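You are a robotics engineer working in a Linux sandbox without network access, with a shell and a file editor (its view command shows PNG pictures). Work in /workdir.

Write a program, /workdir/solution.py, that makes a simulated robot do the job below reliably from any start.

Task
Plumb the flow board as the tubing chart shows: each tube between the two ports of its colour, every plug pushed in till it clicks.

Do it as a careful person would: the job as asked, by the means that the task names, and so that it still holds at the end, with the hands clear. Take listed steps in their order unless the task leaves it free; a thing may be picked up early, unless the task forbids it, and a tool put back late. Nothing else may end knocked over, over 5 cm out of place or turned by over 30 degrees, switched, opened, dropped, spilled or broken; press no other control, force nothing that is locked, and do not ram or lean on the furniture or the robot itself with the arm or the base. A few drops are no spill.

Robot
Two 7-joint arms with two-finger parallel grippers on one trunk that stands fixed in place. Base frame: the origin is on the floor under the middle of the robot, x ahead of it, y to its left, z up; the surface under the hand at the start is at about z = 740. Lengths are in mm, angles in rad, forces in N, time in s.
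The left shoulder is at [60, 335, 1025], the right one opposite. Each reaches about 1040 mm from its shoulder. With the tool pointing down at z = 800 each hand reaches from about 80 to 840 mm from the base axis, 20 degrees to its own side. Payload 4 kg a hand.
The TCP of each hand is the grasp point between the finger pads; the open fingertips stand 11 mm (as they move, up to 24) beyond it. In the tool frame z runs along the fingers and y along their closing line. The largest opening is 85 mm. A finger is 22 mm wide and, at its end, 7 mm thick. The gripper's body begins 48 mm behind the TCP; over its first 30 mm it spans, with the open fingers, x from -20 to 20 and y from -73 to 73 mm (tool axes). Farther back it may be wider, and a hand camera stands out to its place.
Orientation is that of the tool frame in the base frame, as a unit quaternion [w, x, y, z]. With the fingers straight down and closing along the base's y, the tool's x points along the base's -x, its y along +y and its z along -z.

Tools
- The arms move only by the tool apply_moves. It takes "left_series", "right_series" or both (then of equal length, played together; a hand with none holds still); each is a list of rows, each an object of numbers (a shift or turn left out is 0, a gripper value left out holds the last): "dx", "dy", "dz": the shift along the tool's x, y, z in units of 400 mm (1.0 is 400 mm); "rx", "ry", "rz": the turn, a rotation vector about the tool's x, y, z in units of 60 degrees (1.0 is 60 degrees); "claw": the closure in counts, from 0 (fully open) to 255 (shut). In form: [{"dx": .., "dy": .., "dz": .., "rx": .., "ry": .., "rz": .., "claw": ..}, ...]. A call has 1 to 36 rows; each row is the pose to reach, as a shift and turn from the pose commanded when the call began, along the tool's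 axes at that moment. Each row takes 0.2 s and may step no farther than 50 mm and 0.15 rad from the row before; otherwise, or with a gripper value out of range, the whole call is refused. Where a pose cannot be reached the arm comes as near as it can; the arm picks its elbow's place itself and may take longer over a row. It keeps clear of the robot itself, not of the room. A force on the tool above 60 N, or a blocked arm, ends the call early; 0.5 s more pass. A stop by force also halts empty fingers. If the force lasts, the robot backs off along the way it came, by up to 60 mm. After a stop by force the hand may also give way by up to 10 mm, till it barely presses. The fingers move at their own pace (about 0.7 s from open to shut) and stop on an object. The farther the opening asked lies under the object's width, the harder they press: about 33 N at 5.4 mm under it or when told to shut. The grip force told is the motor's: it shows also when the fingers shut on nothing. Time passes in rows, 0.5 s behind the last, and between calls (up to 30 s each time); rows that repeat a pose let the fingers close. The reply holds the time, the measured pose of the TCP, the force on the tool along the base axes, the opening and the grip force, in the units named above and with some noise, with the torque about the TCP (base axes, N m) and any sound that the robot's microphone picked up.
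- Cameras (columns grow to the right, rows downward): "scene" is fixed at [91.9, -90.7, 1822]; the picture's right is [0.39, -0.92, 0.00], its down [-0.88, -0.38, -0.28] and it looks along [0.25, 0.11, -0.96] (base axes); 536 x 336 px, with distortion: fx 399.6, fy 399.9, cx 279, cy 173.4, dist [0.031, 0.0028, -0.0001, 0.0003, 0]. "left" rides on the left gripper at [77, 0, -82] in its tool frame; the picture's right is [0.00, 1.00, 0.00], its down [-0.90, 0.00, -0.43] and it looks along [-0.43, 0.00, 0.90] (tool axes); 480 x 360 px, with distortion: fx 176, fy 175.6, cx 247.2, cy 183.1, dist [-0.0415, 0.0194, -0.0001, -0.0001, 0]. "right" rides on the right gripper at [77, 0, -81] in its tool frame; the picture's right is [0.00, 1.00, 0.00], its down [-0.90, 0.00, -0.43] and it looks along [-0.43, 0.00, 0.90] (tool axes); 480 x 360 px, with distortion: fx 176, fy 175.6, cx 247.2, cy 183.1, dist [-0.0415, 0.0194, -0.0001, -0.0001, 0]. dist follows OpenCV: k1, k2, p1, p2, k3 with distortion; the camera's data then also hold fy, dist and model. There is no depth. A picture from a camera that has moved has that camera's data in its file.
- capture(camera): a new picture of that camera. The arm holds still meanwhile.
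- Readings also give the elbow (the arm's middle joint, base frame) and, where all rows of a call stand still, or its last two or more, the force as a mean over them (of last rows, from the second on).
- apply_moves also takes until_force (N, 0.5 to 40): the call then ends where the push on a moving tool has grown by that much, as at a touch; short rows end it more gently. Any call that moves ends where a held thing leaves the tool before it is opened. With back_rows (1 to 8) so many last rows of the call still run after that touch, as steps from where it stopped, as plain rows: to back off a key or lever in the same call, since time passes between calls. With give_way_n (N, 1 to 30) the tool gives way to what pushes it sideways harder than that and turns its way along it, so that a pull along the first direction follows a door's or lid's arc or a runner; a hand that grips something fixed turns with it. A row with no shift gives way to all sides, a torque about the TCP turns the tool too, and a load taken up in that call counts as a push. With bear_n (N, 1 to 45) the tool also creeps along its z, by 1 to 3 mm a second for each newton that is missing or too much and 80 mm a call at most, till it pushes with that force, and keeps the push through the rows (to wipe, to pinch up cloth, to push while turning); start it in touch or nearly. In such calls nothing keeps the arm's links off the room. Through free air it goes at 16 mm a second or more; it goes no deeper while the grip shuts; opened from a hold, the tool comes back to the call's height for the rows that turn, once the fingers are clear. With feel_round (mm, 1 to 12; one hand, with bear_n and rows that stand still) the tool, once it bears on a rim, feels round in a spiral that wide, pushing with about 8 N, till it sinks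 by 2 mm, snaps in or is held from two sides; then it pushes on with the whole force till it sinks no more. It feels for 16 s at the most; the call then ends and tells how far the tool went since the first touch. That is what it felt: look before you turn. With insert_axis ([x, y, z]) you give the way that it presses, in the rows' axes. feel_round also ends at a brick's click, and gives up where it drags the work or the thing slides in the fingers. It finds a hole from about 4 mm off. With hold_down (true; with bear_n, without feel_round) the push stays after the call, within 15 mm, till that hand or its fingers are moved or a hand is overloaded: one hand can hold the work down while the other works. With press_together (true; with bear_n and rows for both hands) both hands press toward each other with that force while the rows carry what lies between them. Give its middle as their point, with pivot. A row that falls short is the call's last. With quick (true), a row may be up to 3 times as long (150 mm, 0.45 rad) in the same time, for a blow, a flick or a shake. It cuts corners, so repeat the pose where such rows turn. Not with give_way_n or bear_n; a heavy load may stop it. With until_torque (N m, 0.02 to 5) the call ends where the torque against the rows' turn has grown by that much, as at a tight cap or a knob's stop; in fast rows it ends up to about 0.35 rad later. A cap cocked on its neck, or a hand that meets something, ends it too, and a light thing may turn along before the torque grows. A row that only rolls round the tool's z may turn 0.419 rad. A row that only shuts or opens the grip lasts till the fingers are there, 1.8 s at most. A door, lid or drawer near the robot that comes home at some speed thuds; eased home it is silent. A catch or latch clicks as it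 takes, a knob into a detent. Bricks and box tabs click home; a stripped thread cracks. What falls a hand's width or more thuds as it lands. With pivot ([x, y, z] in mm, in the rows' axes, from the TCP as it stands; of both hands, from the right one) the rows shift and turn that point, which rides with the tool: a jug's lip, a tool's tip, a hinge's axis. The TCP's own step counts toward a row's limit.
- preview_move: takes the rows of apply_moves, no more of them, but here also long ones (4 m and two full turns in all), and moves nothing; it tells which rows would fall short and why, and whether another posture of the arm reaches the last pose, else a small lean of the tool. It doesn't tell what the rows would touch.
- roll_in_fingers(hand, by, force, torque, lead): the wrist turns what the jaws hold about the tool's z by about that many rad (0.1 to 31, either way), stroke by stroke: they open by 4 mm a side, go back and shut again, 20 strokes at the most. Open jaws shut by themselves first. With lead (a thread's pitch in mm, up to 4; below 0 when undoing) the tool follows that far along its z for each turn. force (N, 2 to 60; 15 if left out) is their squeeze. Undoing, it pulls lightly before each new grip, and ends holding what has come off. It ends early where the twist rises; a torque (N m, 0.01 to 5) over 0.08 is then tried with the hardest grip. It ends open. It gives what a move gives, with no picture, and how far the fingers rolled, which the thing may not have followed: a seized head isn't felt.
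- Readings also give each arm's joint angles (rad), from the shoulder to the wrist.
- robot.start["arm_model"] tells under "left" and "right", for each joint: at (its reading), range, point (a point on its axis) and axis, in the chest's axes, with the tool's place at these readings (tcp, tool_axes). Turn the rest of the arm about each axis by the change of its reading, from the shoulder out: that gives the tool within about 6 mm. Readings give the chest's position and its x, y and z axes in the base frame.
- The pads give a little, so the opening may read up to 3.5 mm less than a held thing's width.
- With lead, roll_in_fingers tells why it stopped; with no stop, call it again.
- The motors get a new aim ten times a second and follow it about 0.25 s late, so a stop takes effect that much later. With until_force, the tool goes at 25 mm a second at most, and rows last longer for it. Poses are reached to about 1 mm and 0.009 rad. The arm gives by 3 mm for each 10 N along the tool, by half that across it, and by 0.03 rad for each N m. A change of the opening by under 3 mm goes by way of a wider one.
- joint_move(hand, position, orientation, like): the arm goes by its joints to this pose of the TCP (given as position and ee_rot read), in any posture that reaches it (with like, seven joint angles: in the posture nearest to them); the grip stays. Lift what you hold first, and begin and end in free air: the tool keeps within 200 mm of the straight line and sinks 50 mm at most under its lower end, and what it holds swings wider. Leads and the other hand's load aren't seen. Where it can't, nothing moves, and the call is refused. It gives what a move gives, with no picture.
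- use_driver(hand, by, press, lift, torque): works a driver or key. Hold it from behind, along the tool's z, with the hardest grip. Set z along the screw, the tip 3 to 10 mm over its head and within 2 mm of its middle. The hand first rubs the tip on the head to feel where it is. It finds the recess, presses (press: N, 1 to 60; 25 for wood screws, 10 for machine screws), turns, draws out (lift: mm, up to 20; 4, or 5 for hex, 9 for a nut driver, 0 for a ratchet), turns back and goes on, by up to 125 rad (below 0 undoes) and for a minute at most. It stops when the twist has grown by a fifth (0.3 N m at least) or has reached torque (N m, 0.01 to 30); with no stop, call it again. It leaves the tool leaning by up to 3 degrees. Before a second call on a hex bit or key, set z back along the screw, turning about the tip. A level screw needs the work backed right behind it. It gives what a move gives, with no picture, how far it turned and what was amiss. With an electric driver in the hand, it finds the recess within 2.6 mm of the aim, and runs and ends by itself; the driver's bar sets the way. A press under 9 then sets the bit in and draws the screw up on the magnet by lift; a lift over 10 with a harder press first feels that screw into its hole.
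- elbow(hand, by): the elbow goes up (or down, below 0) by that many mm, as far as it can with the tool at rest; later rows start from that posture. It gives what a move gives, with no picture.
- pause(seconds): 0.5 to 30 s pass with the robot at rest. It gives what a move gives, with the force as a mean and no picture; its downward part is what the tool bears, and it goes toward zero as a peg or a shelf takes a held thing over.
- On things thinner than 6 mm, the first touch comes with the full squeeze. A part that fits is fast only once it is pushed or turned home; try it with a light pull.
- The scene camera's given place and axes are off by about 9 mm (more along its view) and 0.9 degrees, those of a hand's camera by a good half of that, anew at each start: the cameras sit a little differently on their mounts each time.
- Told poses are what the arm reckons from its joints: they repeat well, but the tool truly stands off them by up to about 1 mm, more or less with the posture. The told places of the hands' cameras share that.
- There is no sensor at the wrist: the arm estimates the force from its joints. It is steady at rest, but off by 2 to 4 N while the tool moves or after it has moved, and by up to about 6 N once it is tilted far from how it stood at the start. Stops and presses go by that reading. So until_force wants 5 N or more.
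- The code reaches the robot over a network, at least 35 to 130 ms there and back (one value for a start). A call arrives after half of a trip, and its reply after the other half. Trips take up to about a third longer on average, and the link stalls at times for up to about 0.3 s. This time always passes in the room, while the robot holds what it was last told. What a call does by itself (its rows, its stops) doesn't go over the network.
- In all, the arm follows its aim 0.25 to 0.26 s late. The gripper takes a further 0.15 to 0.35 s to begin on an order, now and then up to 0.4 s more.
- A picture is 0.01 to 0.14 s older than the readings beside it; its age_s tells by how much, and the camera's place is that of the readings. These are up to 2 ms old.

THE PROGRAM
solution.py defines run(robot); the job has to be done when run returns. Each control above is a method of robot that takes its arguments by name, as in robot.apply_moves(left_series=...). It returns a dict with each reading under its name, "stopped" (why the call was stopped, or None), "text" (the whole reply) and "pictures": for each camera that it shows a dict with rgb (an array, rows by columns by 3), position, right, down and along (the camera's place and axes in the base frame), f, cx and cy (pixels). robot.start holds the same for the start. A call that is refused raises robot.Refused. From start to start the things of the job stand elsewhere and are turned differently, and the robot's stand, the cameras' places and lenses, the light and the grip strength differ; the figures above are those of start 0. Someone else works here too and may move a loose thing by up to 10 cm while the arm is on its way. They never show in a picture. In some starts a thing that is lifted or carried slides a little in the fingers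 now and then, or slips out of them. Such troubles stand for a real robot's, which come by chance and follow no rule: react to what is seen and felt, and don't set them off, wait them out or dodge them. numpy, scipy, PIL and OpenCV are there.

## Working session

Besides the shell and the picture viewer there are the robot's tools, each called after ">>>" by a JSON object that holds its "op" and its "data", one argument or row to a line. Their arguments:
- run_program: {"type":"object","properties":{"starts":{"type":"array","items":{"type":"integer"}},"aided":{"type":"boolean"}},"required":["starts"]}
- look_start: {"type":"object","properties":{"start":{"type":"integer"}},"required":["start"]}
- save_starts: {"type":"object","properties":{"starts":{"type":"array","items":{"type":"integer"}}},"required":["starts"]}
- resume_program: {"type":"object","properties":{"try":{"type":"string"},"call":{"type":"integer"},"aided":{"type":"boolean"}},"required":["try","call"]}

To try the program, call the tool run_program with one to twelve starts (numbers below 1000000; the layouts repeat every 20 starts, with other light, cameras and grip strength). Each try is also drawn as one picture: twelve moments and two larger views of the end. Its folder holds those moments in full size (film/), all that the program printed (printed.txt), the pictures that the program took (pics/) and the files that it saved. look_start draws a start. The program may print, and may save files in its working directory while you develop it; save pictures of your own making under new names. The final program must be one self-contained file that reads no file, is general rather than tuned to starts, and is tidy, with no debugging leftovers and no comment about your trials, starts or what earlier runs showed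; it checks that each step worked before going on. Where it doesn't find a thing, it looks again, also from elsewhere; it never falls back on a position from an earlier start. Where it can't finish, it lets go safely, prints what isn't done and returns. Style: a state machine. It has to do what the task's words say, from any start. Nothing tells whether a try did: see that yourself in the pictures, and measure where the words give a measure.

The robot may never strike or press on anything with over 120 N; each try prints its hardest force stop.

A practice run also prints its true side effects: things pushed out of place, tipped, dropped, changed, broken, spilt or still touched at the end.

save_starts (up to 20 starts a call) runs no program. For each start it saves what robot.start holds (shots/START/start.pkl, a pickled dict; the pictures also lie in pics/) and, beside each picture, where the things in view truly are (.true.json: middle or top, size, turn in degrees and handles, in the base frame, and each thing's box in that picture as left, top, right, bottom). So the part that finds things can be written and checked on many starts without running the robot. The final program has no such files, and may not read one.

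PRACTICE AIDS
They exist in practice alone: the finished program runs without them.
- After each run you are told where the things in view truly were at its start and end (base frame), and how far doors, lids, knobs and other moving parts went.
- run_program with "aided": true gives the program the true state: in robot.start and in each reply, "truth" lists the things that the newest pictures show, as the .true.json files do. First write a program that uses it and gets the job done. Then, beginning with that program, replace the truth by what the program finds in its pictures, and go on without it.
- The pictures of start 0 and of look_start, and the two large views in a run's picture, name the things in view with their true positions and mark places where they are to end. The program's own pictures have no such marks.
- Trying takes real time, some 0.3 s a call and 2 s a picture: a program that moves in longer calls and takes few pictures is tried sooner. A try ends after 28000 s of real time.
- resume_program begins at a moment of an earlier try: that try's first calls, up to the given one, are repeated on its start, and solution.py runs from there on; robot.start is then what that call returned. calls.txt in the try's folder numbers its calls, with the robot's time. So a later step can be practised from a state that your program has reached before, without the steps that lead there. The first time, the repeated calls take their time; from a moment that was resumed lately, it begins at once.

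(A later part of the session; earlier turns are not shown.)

```bash
cd /workdir && sed -n 1010,1530p solution.py
```

```text
                return
        raise Setback(f"the {hand.name} hand is caught")

    def overviews(self):
        """Both hands' views of the table, from one pair of places after the other."""
        self.park(*self.hands)
        for ahead, aside, heading in ((0, PARK_ASIDE, 0), (-20, 110, 60), (0, 430, 30), (90, 200, 0)):
            lookouts = {hand: self.parking(hand, ahead, aside, heading=hand.side * heading) for hand in self.hands}
            self.rig.move(lookouts, widths=dict.fromkeys(self.hands, OPEN), hold=2)
            views = {hand: self.rig.look(hand) for hand in self.hands}
            if aside == PARK_ASIDE:
                self.follow_board(list(views.values()))
            yield views

    def follow_board(self, views):
        """Take up the board's new place if the views show that it has been moved."""
        here = (*self.board.origin[:2], self.board.yaw)
        guesses = here + lattice(np.arange(-110, 111, 20), np.arange(-110, 111, 20), np.arange(-25, 26, 10))
        seen, quality = find_pattern(views, False, guesses, leeway=(10, 10, 0, 4))
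        _, quality_here = find_pattern(views, False, [here], leeway=np.zeros(4))
        moved = max(np.linalg.norm(port_place(seen, name) - port_place(self.board, name)) for name in PORTS)
        if quality > 0.42 and quality_here < 0.8 * quality:
            print(f"The board has moved by up to {moved:.0f} mm.")
            for hand in self.hands:
                self.board = hand.board = Frame(*seen.origin[:2], hand.board.origin[2], seen.yaw)

    # -- getting to know the place

    def find_board(self):
        rig = self.rig
        guesses = lattice(np.arange(240, 621, 20), np.arange(-300, 301, 20), np.arange(-120, -59, 12))
        for ahead, aside in ((430, 330), (350, 140), (540, 140)):
            views = [View(rig.capture("scene"))] + [rig.look(hand) for hand in self.hands]
            fits = [find_pattern(some, False, guesses) for some in (views, views[1:])]  # an arm may block the scene
            board, quality = max(fits, key=lambda fit: fit[1])
            rig.move({hand: shifted(hand.pose, UP * (PARK_Z - hand.position[2])) for hand in self.hands})
            if quality > 0.45:
                self.board = board
                return State.CALIBRATE
            rig.move({hand: pose(np.array([ahead, hand.side * aside, PARK_Z]), 0) for hand in self.hands})
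        raise Setback("the board isn't to be seen")

    def calibrate(self):
        for hand in self.hands:
            self.rig.straighten(hand, self.parking(hand))
        for hand in self.hands:
            sightings, colours = [], []
            for heading, lean, distance, aside in ((0, 0, 200, 0), (-50, 0, 130, 0), (35, 25, 110, 0),
                                                   (65, 25, 100, -20), (100, 25, 100, 30), (65, 0, 70, 60)):
                target = self.board.to_base([-hand.side * aside, 0, 0])
                target[2] = TABLE_Z + PORT_TOP
                self.rig.move({hand: pose(target, hand.side * heading, lean, (30, 0, distance))}, hold=2)
                view = self.rig.look(hand)
                seen, _ = find_pattern([view], False, [(*self.board.origin[:2], self.board.yaw)])
                rings = find_rings(view, seen)
                if len(rings) >= 3:
                    sightings.append((view, rings))
                    colours.append(plate_colour(view, seen))
            self.park(hand)
            if len(sightings) < 4:
                raise Setback(f"the {hand.name} camera doesn't see the ports")
            board, mount, error = calibrate(sightings, self.board)
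            if error > 0.3:
                raise Setback(f"the {hand.name} camera's views of the ports don't agree")
            grey = np.median(colours, axis=0)
            hand.mount, hand.gains = mount, hand.gains * grey.mean() / grey
            self.board = hand.board = board
        return State.READ_CHART

    def read_chart(self):
        x, y, _ = self.board.origin
        guesses = lattice(x + np.arange(110, 360, 20), y + np.arange(-300, 301, 20), np.arange(-126, -53, 12))
        for aside, hand in itertools.product((0, 130), self.hands):
            self.rig.move({hand: self.parking(hand, 70, aside, 1050, lean=-48)}, hold=1)
            view = self.rig.look(hand)
            self.park(hand)
            self.chart, quality = find_pattern([view], True, guesses)
            self.routes = read_chart(view, self.chart) if quality > 0.5 else None
            if self.routes:
                return State.CHOOSE_TUBE
        raise Setback("the chart can't be read")

    def choose_tube(self):
        """Work from the board's near right to its far left; a tube that can't be got waits for the rest."""
        if self.popped or not self.waiting:
            return State.CHECK
        in_order = sorted(self.waiting, key=lambda colour: sum(v - u for u, v in map(PORTS.get, self.routes[colour])))
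        self.colour = min(in_order, key=lambda colour: self.setbacks[colour, State.PICK_UP] // 3)
        return self.next_for_tube()

    # -- taking a tube from where it lies

    def room(self, goal):
        """How many mm, up to 16, the hand keeps from the board and the chart in a pose."""
        points = goal[:3] + hand_points(NARROW) @ tool_axes(*goal[3:]).T
        by_board, by_chart = self.board.to_local(points), self.chart.to_local(points)
        if np.abs(points[:, 1] - self.board.origin[1]).max() > BENCH_HALF:
            return 0
        heights = (np.maximum(board_height(by_board, gap, self.seated), chart_height(by_chart, 2 * gap + 6))
                   for gap in range(0, 16, 2))
        return 2 * sum(np.all(height <= np.maximum(by_board[:, 2], 0)) for height in heights)

    def among_loops(self, goal):
        """How many mm the hand reaches, in a pose, into the room that the seated tubes may take."""
        points = goal[:3] + hand_points(WIDE) @ tool_axes(*goal[3:]).T
        return max([0] + [LOOP_REACH - np.linalg.norm(points - middle, axis=1).min()
                          for middle in self.loop_middles()])

    def cleared(self, hand, goal, way):
        """An easy pose, shifted along a way till the hand can hook no seated tube."""
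        while self.among_loops(hand.eased(goal)):
            goal = shifted(goal, 10 * way)
        return hand.eased(goal)

    def approach(self, hand, grasp):
        """The poses on the way to just above a plug; the hand turns before it leans, or its wrist would flip."""
        near = grasp.pose(hand, 55)
        return self.cleared(hand, pose(grasp.plug.middle + 150 * UP, near[3]), UP + hand.side * LEFT), near

    def grasps(self, hand, view, plugs):
        """The grasps on these plugs that have room, the most promising first."""
        found = []
        for plug, (shift, cost) in itertools.product(plugs, SHIFTS.items()):
            misses = sum(plug.distance(place) < 22 for place in self.missed)
            merit = min(plug.score, 0.7) - cost - 0.5 * crowding(view, plug, shift) - 0.3 * misses
            for way in WAYS:
                grasp = Grasp(plug, way, shift)
                if room := self.room(grasp.pose(hand)):
                    bonus = way[3] * (-0.2 if misses % 2 else 0.2 if shift else 1)
                    grasp.merit = merit + bonus - 0.6 / room - 0.005 * self.among_loops(grasp.pose(hand))
                    found.append(grasp)
        return sorted(found, key=lambda grasp: -grasp.merit)

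    def sighted_plugs(self):
        """Places where a plug of the tube in work seems to lie, each with the hand for it."""
        for views in self.overviews():
            sighted = []
            for view in views.values():
                for plug in find_lying(view, self.colour, self.board, self.chart)[:4]:
                    hand = self.hands[int(plug.middle[1] < self.board.origin[1])]
                    if plug.score > 0.15:
                        sighted += [(grasp.merit + plug.score, hand, plug.middle)
                                    for grasp in self.grasps(hand, view, [plug])[:1]]
            for _, hand, place in sorted(sighted, key=lambda entry: -entry[0])[:2]:
                yield hand, place

    def look_closely(self, hand, place):
        """Go above the best plug near a place; the grasp on it as two near views show it, or None."""
        rig = self.rig
        rig.move({hand: self.cleared(hand, pose(place + 170 * UP, hand.side * 70), UP)}, widths={hand: WIDE}, hold=1)
        above = rig.look(hand)
        plugs = [plug for plug in find_lying(above, self.colour, hand.board, self.chart)
                 if plug.distance(place) < 150]
        plugs = [plug for plug in plugs[:3] if plug.score > max(0.25, 0.6 * plugs[0].score)]
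        for _ in range(2):
            grasp = next((grasp for grasp in self.grasps(hand, above, plugs)
                          if rig.reaches(hand, *self.approach(hand, grasp), grasp.pose(hand))), None)
            if not grasp:
                break
            high, near = self.approach(hand, grasp)
            rig.move({hand: high}, {hand: near}, hold=1)
            views = [above, rig.look(hand)]
            flat = fit_plug(views, self.colour, grasp.plug, LYING)
            propped = find_propped(views, self.colour, grasp.plug)
            plug = propped if propped and propped.score > flat.score + 0.17 else flat
            plug = plug.above(hand.board.origin[2])
            needed = np.interp(self.setbacks[self.colour, State.PICK_UP], (0, 3), (0.38, 0.28))
            grasp.plug, plugs = plug, [plug] if plug.score >= needed else []
            if plugs and abs(wrapped(grasp.pose(hand)[3] - hand.heading)) < 35 and self.room(grasp.pose(hand)):
                return grasp
            rig.move({hand: high})
        return None

    def pick_up(self):
        rig = self.rig
        for hand, place in self.sighted_plugs():
            if grasp := self.look_closely(hand, place):
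                break
            self.missed.append(place)
            self.park(hand)
        else:
            raise Setback("no plug of this tube can be got at")
        plug, goal = grasp.plug, grasp.pose(hand)
        self.missed.append(plug.middle)
        goal[3] = hand.heading + wrapped(goal[3] - hand.heading)
        rig.move({hand: shifted(goal, 30 * UP)}, widths={hand: NARROW}, hold=3)
        rig.move({hand: goal}, touching=True, until_force=10)
        rig.take(hand, plug, by_tube=grasp.shift < NECK[0])
        high = pose(plug.middle + 340 * UP - 50 * plug.axis, np.clip(hand.heading, -130, 130))
        rig.move({hand: shifted(hand.pose, 60 * UP)}, {hand: hand.eased(high)}, step=CARRY_STEP)
        return self.next_for_tube()

    # -- getting both plugs ready

    def catch_place(self, holder):
        return np.array([np.clip(self.board.origin[0] + 20, 405, 430), holder.side * 50, CATCH_Z])

    def hanging_pose(self, hand):
        """The pose at which the held tube arches toward the other hand, down to the catch place."""
        if hand.slant > 0:
            heading, lean, aside = hand.side * 90, np.clip(hand.slant - 27, 12, 30), 42
        else:
            heading, lean, aside = -hand.side * 90, -25, -52
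        drop = np.interp(abs(hand.slant - lean), (0, 27, 65, 90), (235, 264, 283, 295)) - 25 * hand.on_tube
        return pose(self.catch_place(hand) + aside * level(heading) + drop * UP, heading, lean, hand.plug.middle)

    def wait_till_still(self, hand):
        """A view of the hanging tube at rest."""
        view = self.rig.look(hand)
        for seconds in (0.7, 2.2, 0.7, 4.2, 0.7, 6.2, 0.7, 8.2, 0.7):
            self.rig.call("pause", seconds=seconds)
            before, view = view, self.rig.look(hand)
            if not stirred(before, view, self.colour):
                break
        return view

    def sight_hanging(self, hand, place):
        """The plug that hangs near a place, and the two views that show it."""
        for *headings, above in ((55, 105, 25), (40, 88, 55), (70, 115, 5)):
            first, second = (pose(place + 70 * level(heading) + above * UP, heading, CATCH_SLANT, CATCH_POINT)
                             for heading in hand.side * np.array(headings))
            self.rig.move({hand: shifted(first, hand.side * 70 * LEFT)}, {hand: first}, widths={hand: OPEN}, hold=3)
            views = [self.wait_till_still(hand)]
            self.rig.move({hand: second}, hold=1)
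            views.append(self.rig.look(hand))
            if not self.rig.other(hand).plug:
                raise Setback("the tube slipped from the hand that held it up")
            plug = find_hanging(views, self.colour, place)
            if plug and plug.score > 0.36 and plug.distance(place) < 60:
                return plug, views
            if plug and plug.score > 0.3:
                place = plug.middle
        raise Setback("the hanging plug isn't to be seen")

    def catch(self):
        rig = self.rig
        holder = next(hand for hand in self.hands if hand.plug)
        hand, high = rig.other(holder), self.hanging_pose(holder)
        if holder.twisted and holder.position[2] > CATCH_Z:
            raised = pose(np.append(holder.position[:2], RAISED_Z), np.clip(holder.heading, -90, 90))
            with contextlib.suppress(Setback):
                rig.straighten(holder, holder.eased(raised))
        aside = np.clip(holder.position[1] - high[1], -220, 220)
        detour = [{holder: holder.eased(shifted(high, aside * LEFT))}] if abs(aside) > 60 else []
        rig.move(*detour, {holder: high}, step=CARRY_STEP)
        place = self.catch_place(holder)
        for heading in hand.side * np.array([85, 50, 105]):
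            plug, views = self.sight_hanging(hand, place)
            goal = catch_pose(plug, heading)
            outside = shifted(goal, 40 * level(heading))
            rig.move({hand: outside}, {hand: goal}, widths={hand: 45}, step=20, hold=1)
            views.append(rig.look(hand))
            now = fit_plug(views[2:], self.colour, plug, SHIFTED)
            across = np.linalg.norm(np.cross(now.middle - plug.middle, unit(plug.middle - views[2].position)))
            if now.score > 0.45 and across < 3 and now.distance(plug.middle) < 9:
                break
            rig.move({hand: outside})
            place = plug.middle
        else:
            raise Setback("the hanging plug doesn't stay between the fingers")
        rig.grip(hand, 26)
        rig.take(hand, sharpen_plug(views, plug, FREE))
        self.hang_z = plug.middle[2]
        if not hand.ready:
            raise Setback(f"the plug sits askew in the {hand.name} hand")
        return self.next_for_tube()

    def swap(self):
        """The hand with the better hold goes up, and the other lets its plug hang."""
        rig = self.rig
        giver, keeper = sorted(self.hands, key=lambda hand: (hand.ready, hand.on_plug, -hand.position[2]))
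        low = np.append(self.catch_place(keeper)[:2], max(self.hang_z, CATCH_Z) + 60) + giver.side * 55 * LEFT
        lean = np.copysign(35, giver.slant)
        rig.move({keeper: self.hanging_pose(keeper), giver: pose(low, giver.heading, lean, giver.plug.middle)},
                 step=PAIR_STEP)
        rig.grip(giver, 50)
        away = shifted(giver.pose, -50 * giver.axes[:, 2])
        rig.move({giver: away}, {giver: shifted(away, giver.side * 90 * LEFT)}, step=CARRY_STEP)
        return self.next_for_tube()

    # -- plugging in

    def port_of(self, hand):
        """The port of the tube in work that lies on this hand's side."""
        return sorted(self.routes[self.colour], key=PORTS.get)[self.hands.index(hand)]

    def plug_in(self):
        """The right hand goes first, so that the left one tips the loop away from the free ports."""
        rig = self.rig
        hand = [hand for hand in self.hands if hand.ready][-1]
        name = self.port_of(hand)
        port = port_place(hand.board, name)
        self.come_down(hand, port)
        if not (self.sight_ports(hand, port) or self.board_sought):
            return State.SEEK_BOARD
        port, self.board_sought = port_place(hand.board, name), False
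        if self.pushes[name]:
            self.sweep(hand, port, (0, 180, 230, 130)[self.pushes[name] % 4])
        self.pushes[name] += 1
        snaps = rig.heard["snap"]
        try:
            self.push_home(hand, port, self.pushes[name] % 2 == 1, snaps)
        finally:
            if rig.heard["snap"] > snaps:
                self.seated.add(name)
        if name not in self.seated:
            rig.nudge(hand, 40 * UP, step=10)
            hand.ready = self.pushes[name] % 2 == 1
            raise Setback(f"the plug didn't click in the port '{name}'")
        self.withdraw(hand, swerve=self.beside_loops(hand))
        return self.next_for_tube()

    def carry(self, hand, port, *way, **options):
        """Move the held plug through places ahead of, beyond and above a port; a hand with the other end follows."""
        followers = [other for other in self.hands if other.ready and other is not hand]
        legs = ({hand: port_pose(hand, port + (ahead, -hand.side * beyond, above)),
                 **{other: port_pose(other, port + (ahead, other.side * 165, above + 50)) for other in followers}}
                for ahead, beyond, above in way)
        return self.rig.move(*legs, step=PAIR_STEP, hold=1, **options)

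    def come_down(self, hand, port):
        """Bring the held plug to just above a port."""
        top = 150 if self.rig.other(hand).ready and np.linalg.norm(hand.tip - port) > 60 else 70
        if any(np.linalg.norm((middle - LOOP_LEAN * AHEAD - port)[:2]) < 40 for middle in self.loop_middles()):
            # From beyond the port, the loop that leans over it goes under the sloping fingers, not under their tips.
            self.carry(hand, port, (0, 60, top), (0, 60, 25))
            if self.carry(hand, port, (0, 0, 25), touching=True, until_force=8):
                return
            # The hand is held back: the loop has slipped over one end of the camera.
            for ahead in (70, -70):
                self.carry(hand, port, (0, 60, 33), touching=True)
                if self.carry(hand, port, (ahead, 60, 33), (ahead, 60, top), touching=True, until_force=8):
                    break
        self.carry(hand, port, (0, 0, top), (0, 0, 25))

    def beside_loops(self, hand):
        """Whether the hand's way back leads along loops, all on the near side, that a knuckle could catch."""
        loops = np.reshape(self.loop_middles(), (-1, 3)) - hand.position
        return np.any(loops @ level(hand.heading) > 0) and np.all(loops @ AHEAD < -20)

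    def plugs_in_view(self, hand, view):
        """The ports in which a view shows the plug that was seated there."""
        return {name for colour, names in self.routes.items() for name in self.seated.intersection(names)
                if shows_plug(view, colour, seated_plug(hand.board, name))}

    def sight_ports(self, hand, port):
        """Whether the hand sees a free port or seated plugs; its frame of the board follows the free ports."""
        view = self.rig.look(hand)
        rings = {name: place for name, place in find_rings(view, hand.board, reach=20).items()
                 if name not in self.seated and np.linalg.norm(place - port) < 115}
        if rings and min(np.linalg.norm(place - port_place(hand.board, name)) for name, place in rings.items()) > 1.8:
            hand.board = aligned(hand.board, rings)
        return bool(rings) or len(self.plugs_in_view(hand, view)) >= 2

    def sweep(self, hand, port, angle):
        """Brush aside, with the plug's tip and at an angle to the hand's heading, any tube that lies over the port."""
        along, way = level(hand.heading + angle), ((-28, 42), (-16, 3), (22, 3), (0, 8))
        self.rig.move(*({hand: port_pose(hand, port + out * along + up * UP)} for out, up in way),
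                      step=8, touching=True, until_force=12)

    def set_in(self, hand, port, snaps):
        """Set the plug's tip on the port and push."""
        for _ in range(2):
            self.rig.move({hand: port_pose(hand, port + 3 * UP)}, step=5, hold=1, touching=True, until_force=12)
        self.press(hand, port, GENTLE, snaps)

    def push_home(self, hand, port, afresh, snaps):
        """Push the plug in; if there is no new click, clear what lies under it and feel round for the hole."""
        rig = self.rig
        self.set_in(hand, port, snaps)
        if rig.heard["snap"] == snaps and afresh and port[2] - hand.tip[2] > TIP[1] - TIP[0] - 2 * TUBE_RADIUS:
            rig.nudge(hand, 50 * UP, step=10)
            self.sweep(hand, port, 180)
            self.set_in(hand, port, snaps)
        if rig.heard["snap"] == snaps:
            rig.move({hand: port_pose(hand, port + (max(hand.tip[2] - port[2], 0) + 3) * UP)}, touching=True)
            rig.nudge(hand, 0 * UP, hold=3, bear_n=12, feel_round=5 if afresh else 9,
                      insert_axis=hand.plug.axis.tolist())
            self.press(hand, port, FIRM, snaps)

    def press(self, hand, port, limit, snaps):
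        """Push down till the plug doesn't yield: firmly once its tip is in, lightly once it has clicked home."""
        rig, aim = self.rig, hand.position[2]
        while hand.position[2] - aim <= limit and port[2] - hand.tip[2] < 18:
            rig.nudge(hand, -3.5 * UP, step=2)
            aim -= 3.5
            depth = port[2] - hand.tip[2]
            if rig.heard["snap"] > snaps:
                limit = LIGHT if depth > 9 else MEDIUM
            elif depth > 2.5:
                limit = FIRM
        rig.nudge(hand, max(hand.position[2] - aim - 1, 0) * UP)

    @property
    def popped(self):
        """Whether a plug that counts as seated has been heard to pop, with nothing done about it yet."""
        heard = self.rig.heard
        return len(self.seated) > heard["snap"] - heard["pop"] and heard["pop"] > self.pops_answered

    def check(self):
        """See that every plug still stands in its port."""
        unseen = set(self.seated)
        for views in self.overviews():
            for hand, view in views.items():
                unseen -= self.plugs_in_view(hand, view)
            if not unseen:
                return State.PRESS_AGAIN if self.popped else State.CHOOSE_TUBE if self.waiting else State.FINISH
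        print(f"check: no plug is to be seen in {', '.join(sorted(unseen))}")
        self.seated -= unseen
        self.setbacks.update({colour: 3 for colour, names in self.routes.items() if unseen.intersection(names)})
        return State.CHOOSE_TUBE

    # -- when something has gone wrong

    def recover(self):
        """Get the empty hands clear, and start afresh where a step keeps failing."""
        if not self.routes:
            return State.FIND_BOARD if self.setbacks[None] < 3 else State.FINISH
        if self.setbacks[self.colour, State.CHECK] >= 3:
            return State.FINISH
        for hand in self.hands:
            if not hand.plug:
                self.withdraw(hand)
                if self.failed is State.RECOVER:
                    self.rig.straighten(hand, self.parking(hand))
                self.park(hand)
        if not any(hand.plug for hand in self.hands):
            return State.CHOOSE_TUBE
        repeated = (self.failed in (State.CATCH, State.SWAP, State.UNPLUG)
                    and self.setbacks[self.colour, self.failed] % 2 == 0)
        if repeated or self.setbacks[self.colour] >= SETBACKS_PER_TUBE:
            return State.PUT_DOWN
        return self.next_for_tube()

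    def seek_board(self):
        """Look for the board from above: with the empty hand, or with both while they hold the tube."""
        lookers = [hand for hand in self.hands if not hand.plug]
        if lookers:
            self.park(*lookers)
        else:
            lookers = self.hands
            self.rig.move({hand: shifted(hand.pose, 130 * UP) for hand in lookers},
                          {hand: self.parking(hand, 0, 90, heading=hand.side * 50) for hand in lookers},
                          step=PAIR_STEP, hold=1)
        self.follow_board([self.rig.look(hand) for hand in lookers])
        self.board_sought = True
        return State.PLUG_IN

    def take_seated(self, hand):
        """Take the plug in this hand's port; the fingers come down shut, so that no loop gets between them."""
        rig, plug = self.rig, seated_plug(hand.board, self.port_of(hand))
        heading = hand.side * (PORT_HEADING + (0, 25, -25)[self.setbacks[self.colour, State.UNPLUG] % 3])
        goal = catch_pose(plug, heading)
        outside = shifted(goal, 30 * level(heading) + 20 * UP)
        rig.move({hand: shifted(outside, 40 * level(heading) + 160 * UP)}, {hand: outside}, widths={hand: SHUT})
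        rig.grip(hand, AJAR)
        for _ in range(2):
            rig.move({hand: goal}, step=5, touching=True, until_force=12)
        rig.take(hand, plug)

    def unplug(self):
        """Draw the tube's seated plug out again, so that its other plug can be taken anew."""
        rig = self.rig
        hand = next(hand for hand in self.hands if self.port_of(hand) in self.seated)
        other, port = rig.other(hand), port_place(self.board, self.port_of(hand))
        if other.plug:
            rig.move({other: port_pose(other, port + 80 * UP + other.side * 160 * LEFT)}, step=PAIR_STEP)
        else:
            next(self.overviews())
        self.take_seated(hand)
        rig.nudge(hand, 20 * UP, step=4)
        self.seated.remove(self.port_of(hand))
        rig.move({holder: shifted(holder.pose, 130 * UP) for holder in self.hands if holder.plug}, step=PAIR_STEP)
        return self.next_for_tube()

    def press_again(self):
        """A plug has popped but still stands in its port: push on one after the other till it clicks."""
        for self.colour, hand in itertools.product(COLOURS, self.hands):
            if self.popped and self.port_of(hand) in self.seated:
                with contextlib.suppress(Setback):
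                    self.take_seated(hand)
                    self.press(hand, port_place(hand.board, self.port_of(hand)), FIRM, self.rig.heard["snap"])
                self.withdraw(hand, swerve=self.beside_loops(hand))
                self.park(hand)
        self.pops_answered = self.rig.heard["pop"]
        return State.CHECK

    def put_down(self):
        """Let go of the tube: where it is if one end is seated, else on the table beside the board."""
        rig = self.rig
        holders = sorted((hand for hand in self.hands if hand.plug), key=lambda hand: hand.position[2])
        for hand in holders:
            if hand is holders[-1] and not self.seated.intersection(self.routes[self.colour]):
                heading = np.copysign(90, hand.heading)
                way = ((PARK_ASIDE, RAISED_Z), (PARK_ASIDE, PARK_Z), (430, TABLE_Z + 50))
                rig.move({hand: hand.eased(shifted(hand.pose, max(RAISED_Z - hand.position[2], 0) * UP))},
                         *({hand: self.parking(hand, 0, aside, z, heading)} for aside, z in way), step=CARRY_STEP)
                self.missed.append(np.append(hand.position[:2], TABLE_Z))
            self.withdraw(hand)
            self.park(hand)
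        return State.CHOOSE_TUBE

    def finish(self):
        for hand in self.hands if self.board else ():
            try:
                if hand.plug:
                    self.rig.nudge(hand, min(TABLE_Z + 100 - hand.position[2], 0) * UP, until_force=SNAG_FORCES[0])
                self.withdraw(hand)
                self.park(hand)
            except Setback as setback:
                print(f"finish: {setback}")
        undone = [colour for colour in COLOURS if not self.plumbed(colour)]
        print(f"Not plumbed: {', '.join(undone)}." if undone else "All tubes are plumbed as the chart shows.")
        return State.DONE


def run(robot):
    job = Job(robot)
    state = State.FIND_BOARD
    while state is not State.DONE:
        state = job.step(state)
```

>>> {"op": "run_program", "data": {
  "starts": [820,900,901,902,903,904,905,906,907,908,909,910],
  "aided": false
}}

```text
start 820: the program ran to its end; ended at 892 s after 462 calls; force stops 0; side effects: none; picture: runs/087_start820/film.png
truly, at the start (base frame, mm): red tube middle [447.0, -254.0, 743.0]; red tube plug middle [359.0, -200.0, 747.0], turned 69.0 degrees; red tube plug middle [364.0, -244.0, 747.0], turned 137.0 degrees; yellow tube middle [515.0, -214.0, 743.0]; yellow tube plug middle [484.0, -60.0, 747.0], turned 8.0 degrees; yellow tube plug middle [546.0, -369.0, 747.0], turned -172.0 degrees; blue tube middle [442.0, -314.0, 743.0]; blue tube plug middle [345.0, -321.0, 747.0], turned 111.0 degrees; blue tube plug middle [369.0, -378.0, 747.0], turned 109.0 degrees; green tube middle [369.0, 415.0, 743.0]; green tube plug middle [282.0, 458.0, 747.0], turned 82.0 degrees; green tube plug middle [274.0, 392.0, 747.0], turned 82.0 degrees; black tube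 middle [392.0, 268.0, 743.0]; black tube plug middle [318.0, 332.0, 747.0], turned 67.0 degrees; black tube plug middle [294.0, 271.0, 747.0], turned 67.0 degrees; tubing chart middle [682.0, 28.0, 873.0], turned -102.0 degrees
truly, at the end (base frame, mm): red tube middle [302.0, 178.0, 805.0]; red tube plug middle [297.0, 117.0, 797.0], turned -163.0 degrees; red tube plug middle [361.0, 181.0, 795.0], turned 62.0 degrees; yellow tube middle [308.0, 92.0, 804.0]; yellow tube plug middle [343.0, 117.0, 796.0], turned 83.0 degrees; yellow tube plug middle [344.0, 71.0, 795.0], turned -70.0 degrees; blue tube middle [373.0, 89.0, 806.0]; blue tube plug middle [298.0, 71.0, 796.0], turned 115.0 degrees; blue tube plug middle [390.0, 21.0, 795.0], turned -71.0 degrees; green tube middle [318.0, -113.0, 852.0]; green tube plug middle [390.0, -105.0, 795.0], turned -58.0 degrees; green tube plug middle [315.0, -44.0, 795.0], turned 71.0 degrees; black tube middle [260.0, -79.0, 861.0]; black tube plug middle [262.0, 1.0, 795.0], turned 71.0 degrees; black tube plug middle [315.0, -89.0, 795.0], turned -95.0 degrees; flow board middle [330.0, 41.0, 762.0], turned -90.0 degrees
plug_in (red): the plug slipped from the left hand
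plug_in (red): the plug didn't click in the port 'injector 1'
plug_in (red): the plug didn't click in the port 'injector 1'
catch (red): the hanging plug isn't to be seen
All tubes are plumbed as the chart shows.

start 900: the program ran to its end; ended at 706 s after 373 calls; force stops 0; side effects: none; picture: runs/087_start900/film.png
truly, at the start (base frame, mm): red tube middle [447.0, -254.0, 743.0]; red tube plug middle [358.0, -200.0, 747.0], turned 69.0 degrees; red tube plug middle [364.0, -245.0, 747.0], turned 137.0 degrees; yellow tube middle [515.0, -215.0, 743.0]; yellow tube plug middle [484.0, -60.0, 747.0], turned 8.0 degrees; yellow tube plug middle [546.0, -370.0, 747.0], turned -172.0 degrees; blue tube middle [442.0, -314.0, 743.0]; blue tube plug middle [344.0, -321.0, 747.0], turned 111.0 degrees; blue tube plug middle [369.0, -378.0, 747.0], turned 109.0 degrees; green tube middle [370.0, 415.0, 743.0]; green tube plug middle [282.0, 458.0, 747.0], turned 82.0 degrees; green tube plug middle [275.0, 392.0, 747.0], turned 82.0 degrees; black tube middle [392.0, 268.0, 743.0]; black tube plug middle [318.0, 332.0, 747.0], turned 66.0 degrees; black tube plug middle [294.0, 271.0, 747.0], turned 67.0 degrees; tubing chart middle [682.0, 28.0, 873.0], turned -102.0 degrees
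truly, at the end (base frame, mm): red tube middle [288.0, 187.0, 832.0]; red tube plug middle [298.0, 118.0, 795.0], turned -69.0 degrees; red tube plug middle [361.0, 181.0, 795.0], turned 46.0 degrees; yellow tube middle [327.0, 80.0, 828.0]; yellow tube plug middle [345.0, 117.0, 798.0], turned 73.0 degrees; yellow tube plug middle [344.0, 71.0, 795.0], turned -69.0 degrees; blue tube middle [352.0, 92.0, 810.0]; blue tube plug middle [298.0, 71.0, 796.0], turned 97.0 degrees; blue tube plug middle [390.0, 21.0, 796.0], turned -69.0 degrees; green tube middle [344.0, -106.0, 873.0]; green tube plug middle [315.0, -44.0, 795.0], turned 70.0 degrees; green tube plug middle [390.0, -105.0, 795.0], turned -93.0 degrees; black tube middle [279.0, -67.0, 877.0]; black tube plug middle [262.0, 1.0, 795.0], turned 71.0 degrees; black tube plug middle [315.0, -89.0, 795.0], turned -96.0 degrees; flow board middle [330.0, 41.0, 762.0], turned -90.0 degrees
plug_in (blue): the plug slipped from the left hand
swap (blue): the plug slipped from the left hand
All tubes are plumbed as the chart shows.

start 901: the program ran to its end; ended at 616 s after 333 calls; force stops 0; side effects: none; picture: runs/087_start901/film.png
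truly, at the start (base frame, mm): red tube middle [532.0, -277.0, 744.0]; red tube plug middle [441.0, -242.0, 747.0], turned -94.0 degrees; red tube plug middle [439.0, -306.0, 747.0], turned -75.0 degrees; yellow tube middle [577.0, -278.0, 744.0]; yellow tube plug middle [537.0, -125.0, 747.0], turned 15.0 degrees; yellow tube plug middle [610.0, -432.0, 747.0], turned -167.0 degrees; blue tube middle [392.0, -321.0, 742.0]; blue tube plug middle [291.0, -295.0, 747.0], turned 118.0 degrees; blue tube plug middle [328.0, -350.0, 747.0], turned 122.0 degrees; green tube middle [417.0, 403.0, 743.0]; green tube plug middle [324.0, 433.0, 747.0], turned 90.0 degrees; green tube plug middle [326.0, 367.0, 747.0], turned 90.0 degrees; black tube middle [505.0, 244.0, 743.0]; black tube plug middle [414.0, 280.0, 747.0], turned 86.0 degrees; black tube plug middle [413.0, 214.0, 747.0], turned 86.0 degrees; flow board middle [392.0, -3.0, 762.0], turned -89.0 degrees
truly, at the end (base frame, mm): red tube middle [407.0, 104.0, 878.0]; red tube plug middle [420.0, 137.0, 795.0], turned 86.0 degrees; red tube plug middle [358.0, 73.0, 796.0], turned -74.0 degrees; yellow tube middle [373.0, 51.0, 823.0]; yellow tube plug middle [404.0, 74.0, 795.0], turned 77.0 degrees; yellow tube plug middle [405.0, 28.0, 795.0], turned -70.0 degrees; blue tube middle [423.0, 28.0, 803.0]; blue tube plug middle [358.0, 27.0, 795.0], turned 13.0 degrees; blue tube plug middle [452.0, -22.0, 795.0], turned -69.0 degrees; green tube middle [412.0, -147.0, 874.0]; green tube plug middle [378.0, -89.0, 795.0], turned 70.0 degrees; green tube plug middle [455.0, -147.0, 795.0], turned -86.0 degrees; black tube middle [381.0, -72.0, 801.0]; black tube plug middle [325.0, -44.0, 795.0], turned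 13.0 degrees; black tube plug middle [379.0, -134.0, 795.0], turned -84.0 degrees; flow board middle [392.0, -3.0, 762.0], turned -89.0 degrees
All tubes are plumbed as the chart shows.

start 902: the program ran to its end; ended at 652 s after 343 calls; force stops 0; side effects: none; picture: runs/087_start902/film.png
truly, at the start (base frame, mm): red tube middle [559.0, -309.0, 744.0]; red tube plug middle [463.0, -290.0, 747.0], turned 98.0 degrees; red tube plug middle [473.0, -355.0, 747.0], turned 103.0 degrees; yellow tube middle [576.0, -371.0, 743.0]; yellow tube plug middle [573.0, -213.0, 747.0], turned 89.0 degrees; yellow tube plug middle [579.0, -529.0, 747.0], turned 178.0 degrees; blue tube middle [479.0, -414.0, 743.0]; blue tube plug middle [392.0, -371.0, 747.0], turned 81.0 degrees; blue tube plug middle [384.0, -436.0, 747.0], turned 81.0 degrees; green tube middle [555.0, 361.0, 743.0]; green tube plug middle [458.0, 367.0, 747.0], turned 104.0 degrees; green tube plug middle [476.0, 304.0, 747.0], turned 104.0 degrees; black tube middle [524.0, 244.0, 743.0]; black tube plug middle [427.0, 255.0, 747.0], turned 101.0 degrees; black tube plug middle [442.0, 191.0, 747.0], turned 101.0 degrees; tubing chart middle [726.0, -170.0, 873.0], turned -93.0 degrees
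truly, at the end (base frame, mm): red tube middle [415.0, 74.0, 804.0]; red tube plug middle [478.0, 71.0, 795.0], turned -113.0 degrees; red tube plug middle [411.0, 12.0, 795.0], turned 7.0 degrees; yellow tube middle [435.0, -16.0, 823.0]; yellow tube plug middle [457.0, 9.0, 796.0], turned 74.0 degrees; yellow tube plug middle [454.0, -37.0, 795.0], turned -70.0 degrees; blue tube middle [479.0, -26.0, 808.0]; blue tube plug middle [408.0, -34.0, 795.0], turned 82.0 degrees; blue tube plug middle [498.0, -90.0, 795.0], turned -70.0 degrees; green tube middle [449.0, -211.0, 875.0]; green tube plug middle [419.0, -151.0, 795.0], turned 71.0 degrees; green tube plug middle [490.0, -215.0, 795.0], turned -92.0 degrees; black tube middle [389.0, -168.0, 879.0]; black tube plug middle [368.0, -102.0, 796.0], turned 75.0 degrees; black tube plug middle [416.0, -195.0, 795.0], turned -93.0 degrees; tubing chart middle [726.0, -170.0, 873.0], turned -93.0 degrees
All tubes are plumbed as the chart shows.

start 903: the program ran to its end; ended at 592 s after 327 calls; force stops 0; side effects: none; picture: runs/087_start903/film.png
truly, at the start (base frame, mm): red tube middle [410.0, -332.0, 743.0]; red tube plug middle [312.0, -330.0, 747.0], turned 107.0 degrees; red tube plug middle [333.0, -392.0, 747.0], turned 106.0 degrees; yellow tube middle [472.0, -330.0, 743.0]; yellow tube plug middle [486.0, -173.0, 747.0], turned -8.0 degrees; yellow tube plug middle [456.0, -488.0, 747.0], turned -4.0 degrees; blue tube middle [452.0, -465.0, 746.0]; blue tube plug middle [400.0, -421.0, 747.0], turned 89.0 degrees; blue tube plug middle [401.0, -487.0, 747.0], turned 88.0 degrees; green tube middle [447.0, 288.0, 743.0]; green tube plug middle [364.0,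 340.0, 747.0], turned 76.0 degrees; green tube plug middle [350.0, 275.0, 747.0], turned 76.0 degrees; black tube middle [443.0, 189.0, 743.0]; black tube plug middle [346.0, 198.0, 747.0], turned 102.0 degrees; black tube plug middle [362.0, 134.0, 747.0], turned 103.0 degrees; flow board middle [335.0, -108.0, 762.0], turned -95.0 degrees
truly, at the end (base frame, mm): red tube middle [338.0, 23.0, 879.0]; red tube plug middle [376.0, 29.0, 795.0], turned 99.0 degrees; red tube plug middle [308.0, -28.0, 795.0], turned -70.0 degrees; yellow tube middle [328.0, -67.0, 830.0]; yellow tube plug middle [354.0, -32.0, 795.0], turned 52.0 degrees; yellow tube plug middle [351.0, -78.0, 796.0], turned -45.0 degrees; blue tube middle [311.0, -104.0, 820.0]; blue tube plug middle [393.0, -133.0, 795.0], turned -71.0 degrees; blue tube plug middle [304.0, -75.0, 796.0], turned 45.0 degrees; green tube middle [341.0, -254.0, 874.0]; green tube plug middle [313.0, -191.0, 796.0], turned 73.0 degrees; green tube plug middle [383.0, -257.0, 795.0], turned -90.0 degrees; black tube middle [240.0, -219.0, 840.0]; black tube plug middle [309.0, -236.0, 795.0], turned -45.0 degrees; black tube plug middle [263.0, -142.0, 795.0], turned 70.0 degrees; flow board middle [335.0, -108.0, 762.0], turned -95.0 degrees
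All tubes are plumbed as the chart shows.

start 904: the program ran to its end; ended at 802 s after 426 calls; force stops 0; side effects: none; picture: runs/087_start904/film.png
truly, at the start (base frame, mm): red tube middle [494.0, -227.0, 744.0]; red tube plug middle [396.0, -233.0, 747.0], turned 110.0 degrees; red tube plug middle [423.0, -293.0, 747.0], turned -172.0 degrees; yellow tube middle [542.0, -231.0, 743.0]; yellow tube plug middle [554.0, -74.0, 747.0], turned -4.0 degrees; yellow tube plug middle [525.0, -388.0, 747.0], turned 168.0 degrees; blue tube middle [393.0, -307.0, 743.0]; blue tube plug middle [296.0, -318.0, 747.0], turned 114.0 degrees; blue tube plug middle [325.0, -378.0, 747.0], turned 114.0 degrees; green tube middle [447.0, 356.0, 743.0]; green tube plug middle [365.0, 408.0, 747.0], turned 76.0 degrees; green tube plug middle [350.0, 344.0, 747.0], turned 76.0 degrees; black tube middle [477.0, 209.0, 743.0]; black tube plug middle [399.0, 269.0, 747.0], turned 70.0 degrees; black tube plug middle [379.0, 206.0, 747.0], turned 75.0 degrees; flow board middle [388.0, -8.0, 762.0], turned -84.0 degrees
truly, at the end (base frame, mm): red tube middle [374.0, 119.0, 880.0]; red tube plug middle [403.0, 134.0, 795.0], turned 94.0 degrees; red tube plug middle [347.0, 65.0, 795.0], turned -70.0 degrees; yellow tube middle [371.0, 37.0, 826.0]; yellow tube plug middle [393.0, 70.0, 795.0], turned 94.0 degrees; yellow tube plug middle [398.0, 24.0, 796.0], turned -72.0 degrees; blue tube middle [374.0, -45.0, 826.0]; blue tube plug middle [450.0, -22.0, 795.0], turned -68.0 degrees; blue tube plug middle [352.0, 19.0, 795.0], turned 49.0 degrees; green tube middle [412.0, -157.0, 869.0]; green tube plug middle [381.0, -94.0, 795.0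], turned 72.0 degrees; green tube plug middle [462.0, -146.0, 795.0], turned -93.0 degrees; black tube middle [389.0, -75.0, 805.0]; black tube plug middle [324.0, -55.0, 795.0], turned 57.0 degrees; black tube plug middle [386.0, -139.0, 795.0], turned -98.0 degrees; flow board middle [388.0, -8.0, 762.0], turned -84.0 degrees
pick_up (blue): the plug slipped from the right hand
plug_in (yellow): the plug didn't click in the port 'injector 2'
plug_in (yellow): the plug didn't click in the port 'injector 2'
All tubes are plumbed as the chart shows.

start 905: the program ran to its end; ended at 648 s after 360 calls; force stops 0; side effects: none; picture: runs/087_start905/film.png
truly, at the start (base frame, mm): red tube middle [510.0, -291.0, 743.0]; red tube plug middle [439.0, -224.0, 747.0], turned 64.0 degrees; red tube plug middle [413.0, -284.0, 747.0], turned 65.0 degrees; yellow tube middle [635.0, -298.0, 744.0]; yellow tube plug middle [648.0, -140.0, 747.0], turned -8.0 degrees; yellow tube plug middle [624.0, -455.0, 747.0], turned -107.0 degrees; blue tube middle [634.0, -349.0, 743.0]; blue tube plug middle [538.0, -320.0, 747.0], turned 92.0 degrees; blue tube plug middle [546.0, -391.0, 747.0], turned 93.0 degrees; green tube middle [563.0, 444.0, 743.0]; green tube plug middle [466.0, 430.0, 747.0], turned 116.0 degrees; green tube plug middle [497.0, 372.0, 747.0], turned 116.0 degrees; black tube middle [615.0, 306.0, 743.0]; black tube plug middle [517.0, 297.0, 747.0], turned 113.0 degrees; black tube plug middle [545.0, 237.0, 747.0], turned 113.0 degrees; flow board middle [486.0, 8.0, 762.0], turned -87.0 degrees
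truly, at the end (base frame, mm): red tube middle [486.0, 129.0, 881.0]; red tube plug middle [509.0, 150.0, 795.0], turned 88.0 degrees; red tube plug middle [449.0, 84.0, 796.0], turned -70.0 degrees; yellow tube middle [472.0, 58.0, 825.0]; yellow tube plug middle [495.0, 86.0, 796.0], turned 65.0 degrees; yellow tube plug middle [498.0, 40.0, 795.0], turned -67.0 degrees; blue tube middle [517.0, 47.0, 803.0]; blue tube plug middle [451.0, 38.0, 795.0], turned 87.0 degrees; blue tube plug middle [547.0, -9.0, 795.0], turned -12.0 degrees; green tube middle [480.0, -147.0, 814.0]; green tube plug middle [552.0, -134.0, 795.0], turned -55.0 degrees; green tube plug middle [474.0, -77.0, 795.0], turned 71.0 degrees; black tube middle [477.0, -62.0, 801.0]; black tube plug middle [420.0, -35.0, 796.0], turned 13.0 degrees; black tube plug middle [477.0, -122.0, 795.0], turned -85.0 degrees; flow board middle [486.0, 8.0, 762.0], turned -87.0 degrees
All tubes are plumbed as the chart shows.

start 906: the program ran to its end; ended at 626 s after 325 calls; force stops 0; side effects: none; picture: runs/087_start906/film.png
truly, at the start (base frame, mm): red tube middle [406.0, -253.0, 743.0]; red tube plug middle [313.0, -221.0, 747.0], turned 89.0 degrees; red tube plug middle [314.0, -287.0, 747.0], turned 88.0 degrees; yellow tube middle [580.0, -179.0, 743.0]; yellow tube plug middle [548.0, -24.0, 747.0], turned 8.0 degrees; yellow tube plug middle [611.0, -334.0, 747.0], turned -172.0 degrees; blue tube middle [466.0, -331.0, 743.0]; blue tube plug middle [407.0, -253.0, 747.0], turned 144.0 degrees; blue tube plug middle [371.0, -309.0, 747.0], turned 54.0 degrees; green tube middle [385.0, 357.0, 743.0]; green tube plug middle [289.0, 375.0, 747.0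], turned 97.0 degrees; green tube plug middle [299.0, 310.0, 747.0], turned 97.0 degrees; black tube middle [502.0, 276.0, 743.0]; black tube plug middle [404.0, 273.0, 747.0], turned 110.0 degrees; black tube plug middle [428.0, 212.0, 747.0], turned 110.0 degrees; tubing chart middle [710.0, 78.0, 873.0], turned -101.0 degrees
truly, at the end (base frame, mm): red tube middle [383.0, 111.0, 881.0]; red tube plug middle [410.0, 130.0, 795.0], turned 89.0 degrees; red tube plug middle [343.0, 71.0, 795.0], turned -72.0 degrees; yellow tube middle [356.0, 46.0, 829.0]; yellow tube plug middle [389.0, 69.0, 795.0], turned 73.0 degrees; yellow tube plug middle [386.0, 23.0, 795.0], turned -69.0 degrees; blue tube middle [411.0, 31.0, 803.0]; blue tube plug middle [340.0, 25.0, 796.0], turned 89.0 degrees; blue tube plug middle [430.0, -31.0, 795.0], turned -70.0 degrees; green tube middle [356.0, -160.0, 861.0]; green tube plug middle [422.0, -156.0, 795.0], turned -45.0 degrees; green tube plug middle [351.0, -91.0, 795.0], turned 69.0 degrees; black tube middle [303.0, -121.0, 867.0]; black tube plug middle [301.0, -43.0, 795.0], turned 70.0 degrees; black tube plug middle [348.0, -136.0, 795.0], turned -93.0 degrees; tubing chart middle [710.0, 78.0, 873.0], turned -101.0 degrees
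All tubes are plumbed as the chart shows.

start 907: the program ran to its end; ended at 548 s after 307 calls; force stops 0; side effects: none; picture: runs/087_start907/film.png
truly, at the start (base frame, mm): red tube middle [559.0, -226.0, 744.0]; red tube plug middle [463.0, -247.0, 747.0], turned 121.0 degrees; red tube plug middle [498.0, -303.0, 747.0], turned 125.0 degrees; yellow tube middle [591.0, -293.0, 743.0]; yellow tube plug middle [575.0, -136.0, 747.0], turned 93.0 degrees; yellow tube plug middle [607.0, -450.0, 747.0], turned -177.0 degrees; blue tube middle [489.0, -343.0, 742.0]; blue tube plug middle [391.0, -315.0, 747.0], turned 98.0 degrees; blue tube plug middle [404.0, -380.0, 747.0], turned 99.0 degrees; green tube middle [534.0, 354.0, 743.0]; green tube plug middle [446.0, 397.0, 747.0], turned 81.0 degrees; green tube plug middle [439.0, 332.0, 747.0], turned 82.0 degrees; black tube middle [438.0, 223.0, 743.0]; black tube plug middle [362.0, 285.0, 747.0], turned 69.0 degrees; black tube plug middle [341.0, 222.0, 747.0], turned 69.0 degrees; flow board middle [429.0, 0.0, 762.0], turned -95.0 degrees
truly, at the end (base frame, mm): red tube middle [400.0, 142.0, 819.0]; red tube plug middle [472.0, 136.0, 796.0], turned -121.0 degrees; red tube plug middle [403.0, 80.0, 795.0], turned 109.0 degrees; yellow tube middle [425.0, 40.0, 822.0]; yellow tube plug middle [449.0, 75.0, 795.0], turned 74.0 degrees; yellow tube plug middle [445.0, 29.0, 796.0], turned -70.0 degrees; blue tube middle [466.0, 36.0, 804.0]; blue tube plug middle [399.0, 33.0, 796.0], turned 68.0 degrees; blue tube plug middle [487.0, -26.0, 795.0], turned -70.0 degrees; green tube middle [430.0, -149.0, 872.0]; green tube plug middle [406.0, -83.0, 795.0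], turned 72.0 degrees; green tube plug middle [476.0, -150.0, 795.0], turned -95.0 degrees; black tube middle [374.0, -102.0, 878.0]; black tube plug middle [358.0, -34.0, 795.0], turned 70.0 degrees; black tube plug middle [402.0, -129.0, 795.0], turned -92.0 degrees; flow board middle [429.0, 0.0, 762.0], turned -95.0 degrees
All tubes are plumbed as the chart shows.

start 908: the program ran to its end; ended at 649 s after 360 calls; force stops 0; side effects: none; picture: runs/087_start908/film.png
truly, at the start (base frame, mm): red tube middle [422.0, -266.0, 743.0]; red tube plug middle [336.0, -219.0, 747.0], turned 79.0 degrees; red tube plug middle [327.0, -284.0, 747.0], turned 78.0 degrees; yellow tube middle [490.0, -226.0, 744.0]; yellow tube plug middle [459.0, -71.0, 747.0], turned 9.0 degrees; yellow tube plug middle [522.0, -381.0, 747.0], turned -86.0 degrees; blue tube middle [502.0, -326.0, 743.0]; blue tube plug middle [413.0, -340.0, 747.0], turned 119.0 degrees; blue tube plug middle [423.0, -388.0, 747.0], turned 109.0 degrees; green tube middle [384.0, 368.0, 743.0]; green tube plug middle [314.0, 437.0, 747.0], turned 63.0 degrees; green tube plug middle [287.0, 377.0, 747.0], turned 63.0 degrees; black tube middle [343.0, 268.0, 743.0]; black tube plug middle [248.0, 291.0, 747.0], turned 94.0 degrees; black tube plug middle [255.0, 226.0, 747.0], turned 94.0 degrees; tubing chart middle [651.0, -28.0, 873.0], turned -80.0 degrees
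truly, at the end (base frame, mm): red tube middle [330.0, 139.0, 879.0]; red tube plug middle [364.0, 146.0, 795.0], turned 95.0 degrees; red tube plug middle [300.0, 85.0, 796.0], turned -70.0 degrees; yellow tube middle [331.0, 15.0, 831.0]; yellow tube plug middle [346.0, 84.0, 798.0], turned 56.0 degrees; yellow tube plug middle [346.0, 38.0, 795.0], turned -60.0 degrees; blue tube middle [366.0, 46.0, 807.0]; blue tube plug middle [300.0, 38.0, 795.0], turned 83.0 degrees; blue tube plug middle [392.0, -14.0, 795.0], turned -16.0 degrees; green tube middle [340.0, -144.0, 869.0]; green tube plug middle [316.0, -78.0, 795.0], turned 71.0 degrees; green tube plug middle [390.0, -139.0, 795.0], turned -139.0 degrees; black tube middle [286.0, -98.0, 878.0]; black tube plug middle [263.0, -32.0, 795.0], turned 70.0 degrees; black tube plug middle [315.0, -123.0, 795.0], turned -87.0 degrees; tubing chart middle [651.0, -28.0, 873.0], turned -80.0 degrees
All tubes are plumbed as the chart shows.

start 909: the program ran to its end; ended at 590 s after 328 calls; force stops 0; side effects: none; picture: runs/087_start909/film.png
truly, at the start (base frame, mm): red tube middle [476.0, -229.0, 743.0]; red tube plug middle [380.0, -243.0, 747.0], turned 117.0 degrees; red tube plug middle [411.0, -304.0, 747.0], turned -152.0 degrees; yellow tube middle [569.0, -289.0, 743.0]; yellow tube plug middle [525.0, -139.0, 747.0], turned 27.0 degrees; yellow tube plug middle [576.0, -445.0, 747.0], turned -5.0 degrees; blue tube middle [418.0, -319.0, 743.0]; blue tube plug middle [323.0, -344.0, 747.0], turned 122.0 degrees; blue tube plug middle [360.0, -399.0, 747.0], turned 122.0 degrees; green tube middle [493.0, 259.0, 744.0]; green tube plug middle [411.0, 311.0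, 747.0], turned 76.0 degrees; green tube plug middle [396.0, 246.0, 747.0], turned 84.0 degrees; black tube middle [417.0, 246.0, 743.0]; black tube plug middle [333.0, 295.0, 747.0], turned 78.0 degrees; black tube plug middle [321.0, 230.0, 747.0], turned 78.0 degrees; flow board middle [371.0, 4.0, 762.0], turned -94.0 degrees
truly, at the end (base frame, mm): red tube middle [379.0, 128.0, 881.0]; red tube plug middle [410.0, 142.0, 795.0], turned 91.0 degrees; red tube plug middle [343.0, 83.0, 796.0], turned -71.0 degrees; yellow tube middle [357.0, 74.0, 821.0]; yellow tube plug middle [389.0, 80.0, 795.0], turned 45.0 degrees; yellow tube plug middle [386.0, 34.0, 795.0], turned -48.0 degrees; blue tube middle [412.0, 47.0, 808.0]; blue tube plug middle [340.0, 36.0, 795.0], turned 89.0 degrees; blue tube plug middle [430.0, -20.0, 795.0], turned -70.0 degrees; green tube middle [379.0, -142.0, 874.0]; green tube plug middle [351.0, -80.0, 795.0], turned 70.0 degrees; green tube plug middle [422.0, -145.0, 795.0], turned -88.0 degrees; black tube middle [318.0, -99.0, 877.0]; black tube plug middle [301.0, -32.0, 795.0], turned 72.0 degrees; black tube plug middle [348.0, -125.0, 795.0], turned -94.0 degrees; flow board middle [371.0, 4.0, 762.0], turned -94.0 degrees
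All tubes are plumbed as the chart shows.

start 910: the program ran to its end; ended at 596 s after 332 calls; force stops 0; side effects: none; picture: runs/087_start910/film.png
truly, at the start (base frame, mm): red tube middle [480.0, -329.0, 743.0]; red tube plug middle [415.0, -256.0, 747.0], turned 59.0 degrees; red tube plug middle [383.0, -314.0, 747.0], turned 59.0 degrees; yellow tube middle [592.0, -266.0, 743.0]; yellow tube plug middle [580.0, -108.0, 747.0], turned 1.0 degrees; yellow tube plug middle [604.0, -424.0, 747.0], turned -179.0 degrees; blue tube middle [578.0, -497.0, 743.0]; blue tube plug middle [517.0, -421.0, 747.0], turned 57.0 degrees; blue tube plug middle [483.0, -478.0, 747.0], turned 57.0 degrees; green tube middle [502.0, 317.0, 743.0]; green tube plug middle [429.0, 383.0, 747.0], turned 66.0 degrees; green tube plug middle [404.0, 322.0, 747.0], turned 66.0 degrees; black tube middle [437.0, 219.0, 743.0]; black tube plug middle [350.0, 264.0, 747.0], turned 81.0 degrees; black tube plug middle [341.0, 198.0, 747.0], turned 81.0 degrees; flow board middle [443.0, -43.0, 762.0], turned -93.0 degrees
truly, at the end (base frame, mm): red tube middle [449.0, 83.0, 880.0]; red tube plug middle [481.0, 95.0, 795.0], turned 90.0 degrees; red tube plug middle [414.0, 36.0, 795.0], turned -71.0 degrees; yellow tube middle [437.0, 0.0, 824.0]; yellow tube plug middle [460.0, 33.0, 795.0], turned 75.0 degrees; yellow tube plug middle [458.0, -13.0, 795.0], turned -70.0 degrees; blue tube middle [479.0, -9.0, 802.0]; blue tube plug middle [412.0, -10.0, 795.0], turned 85.0 degrees; blue tube plug middle [502.0, -67.0, 795.0], turned -5.0 degrees; green tube middle [451.0, -189.0, 874.0]; green tube plug middle [423.0, -127.0, 795.0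], turned 71.0 degrees; green tube plug middle [494.0, -192.0, 795.0], turned -91.0 degrees; black tube middle [390.0, -146.0, 878.0]; black tube plug middle [372.0, -79.0, 795.0], turned 70.0 degrees; black tube plug middle [420.0, -172.0, 795.0], turned -90.0 degrees; flow board middle [443.0, -43.0, 762.0], turned -93.0 degrees
All tubes are plumbed as the chart shows.
```

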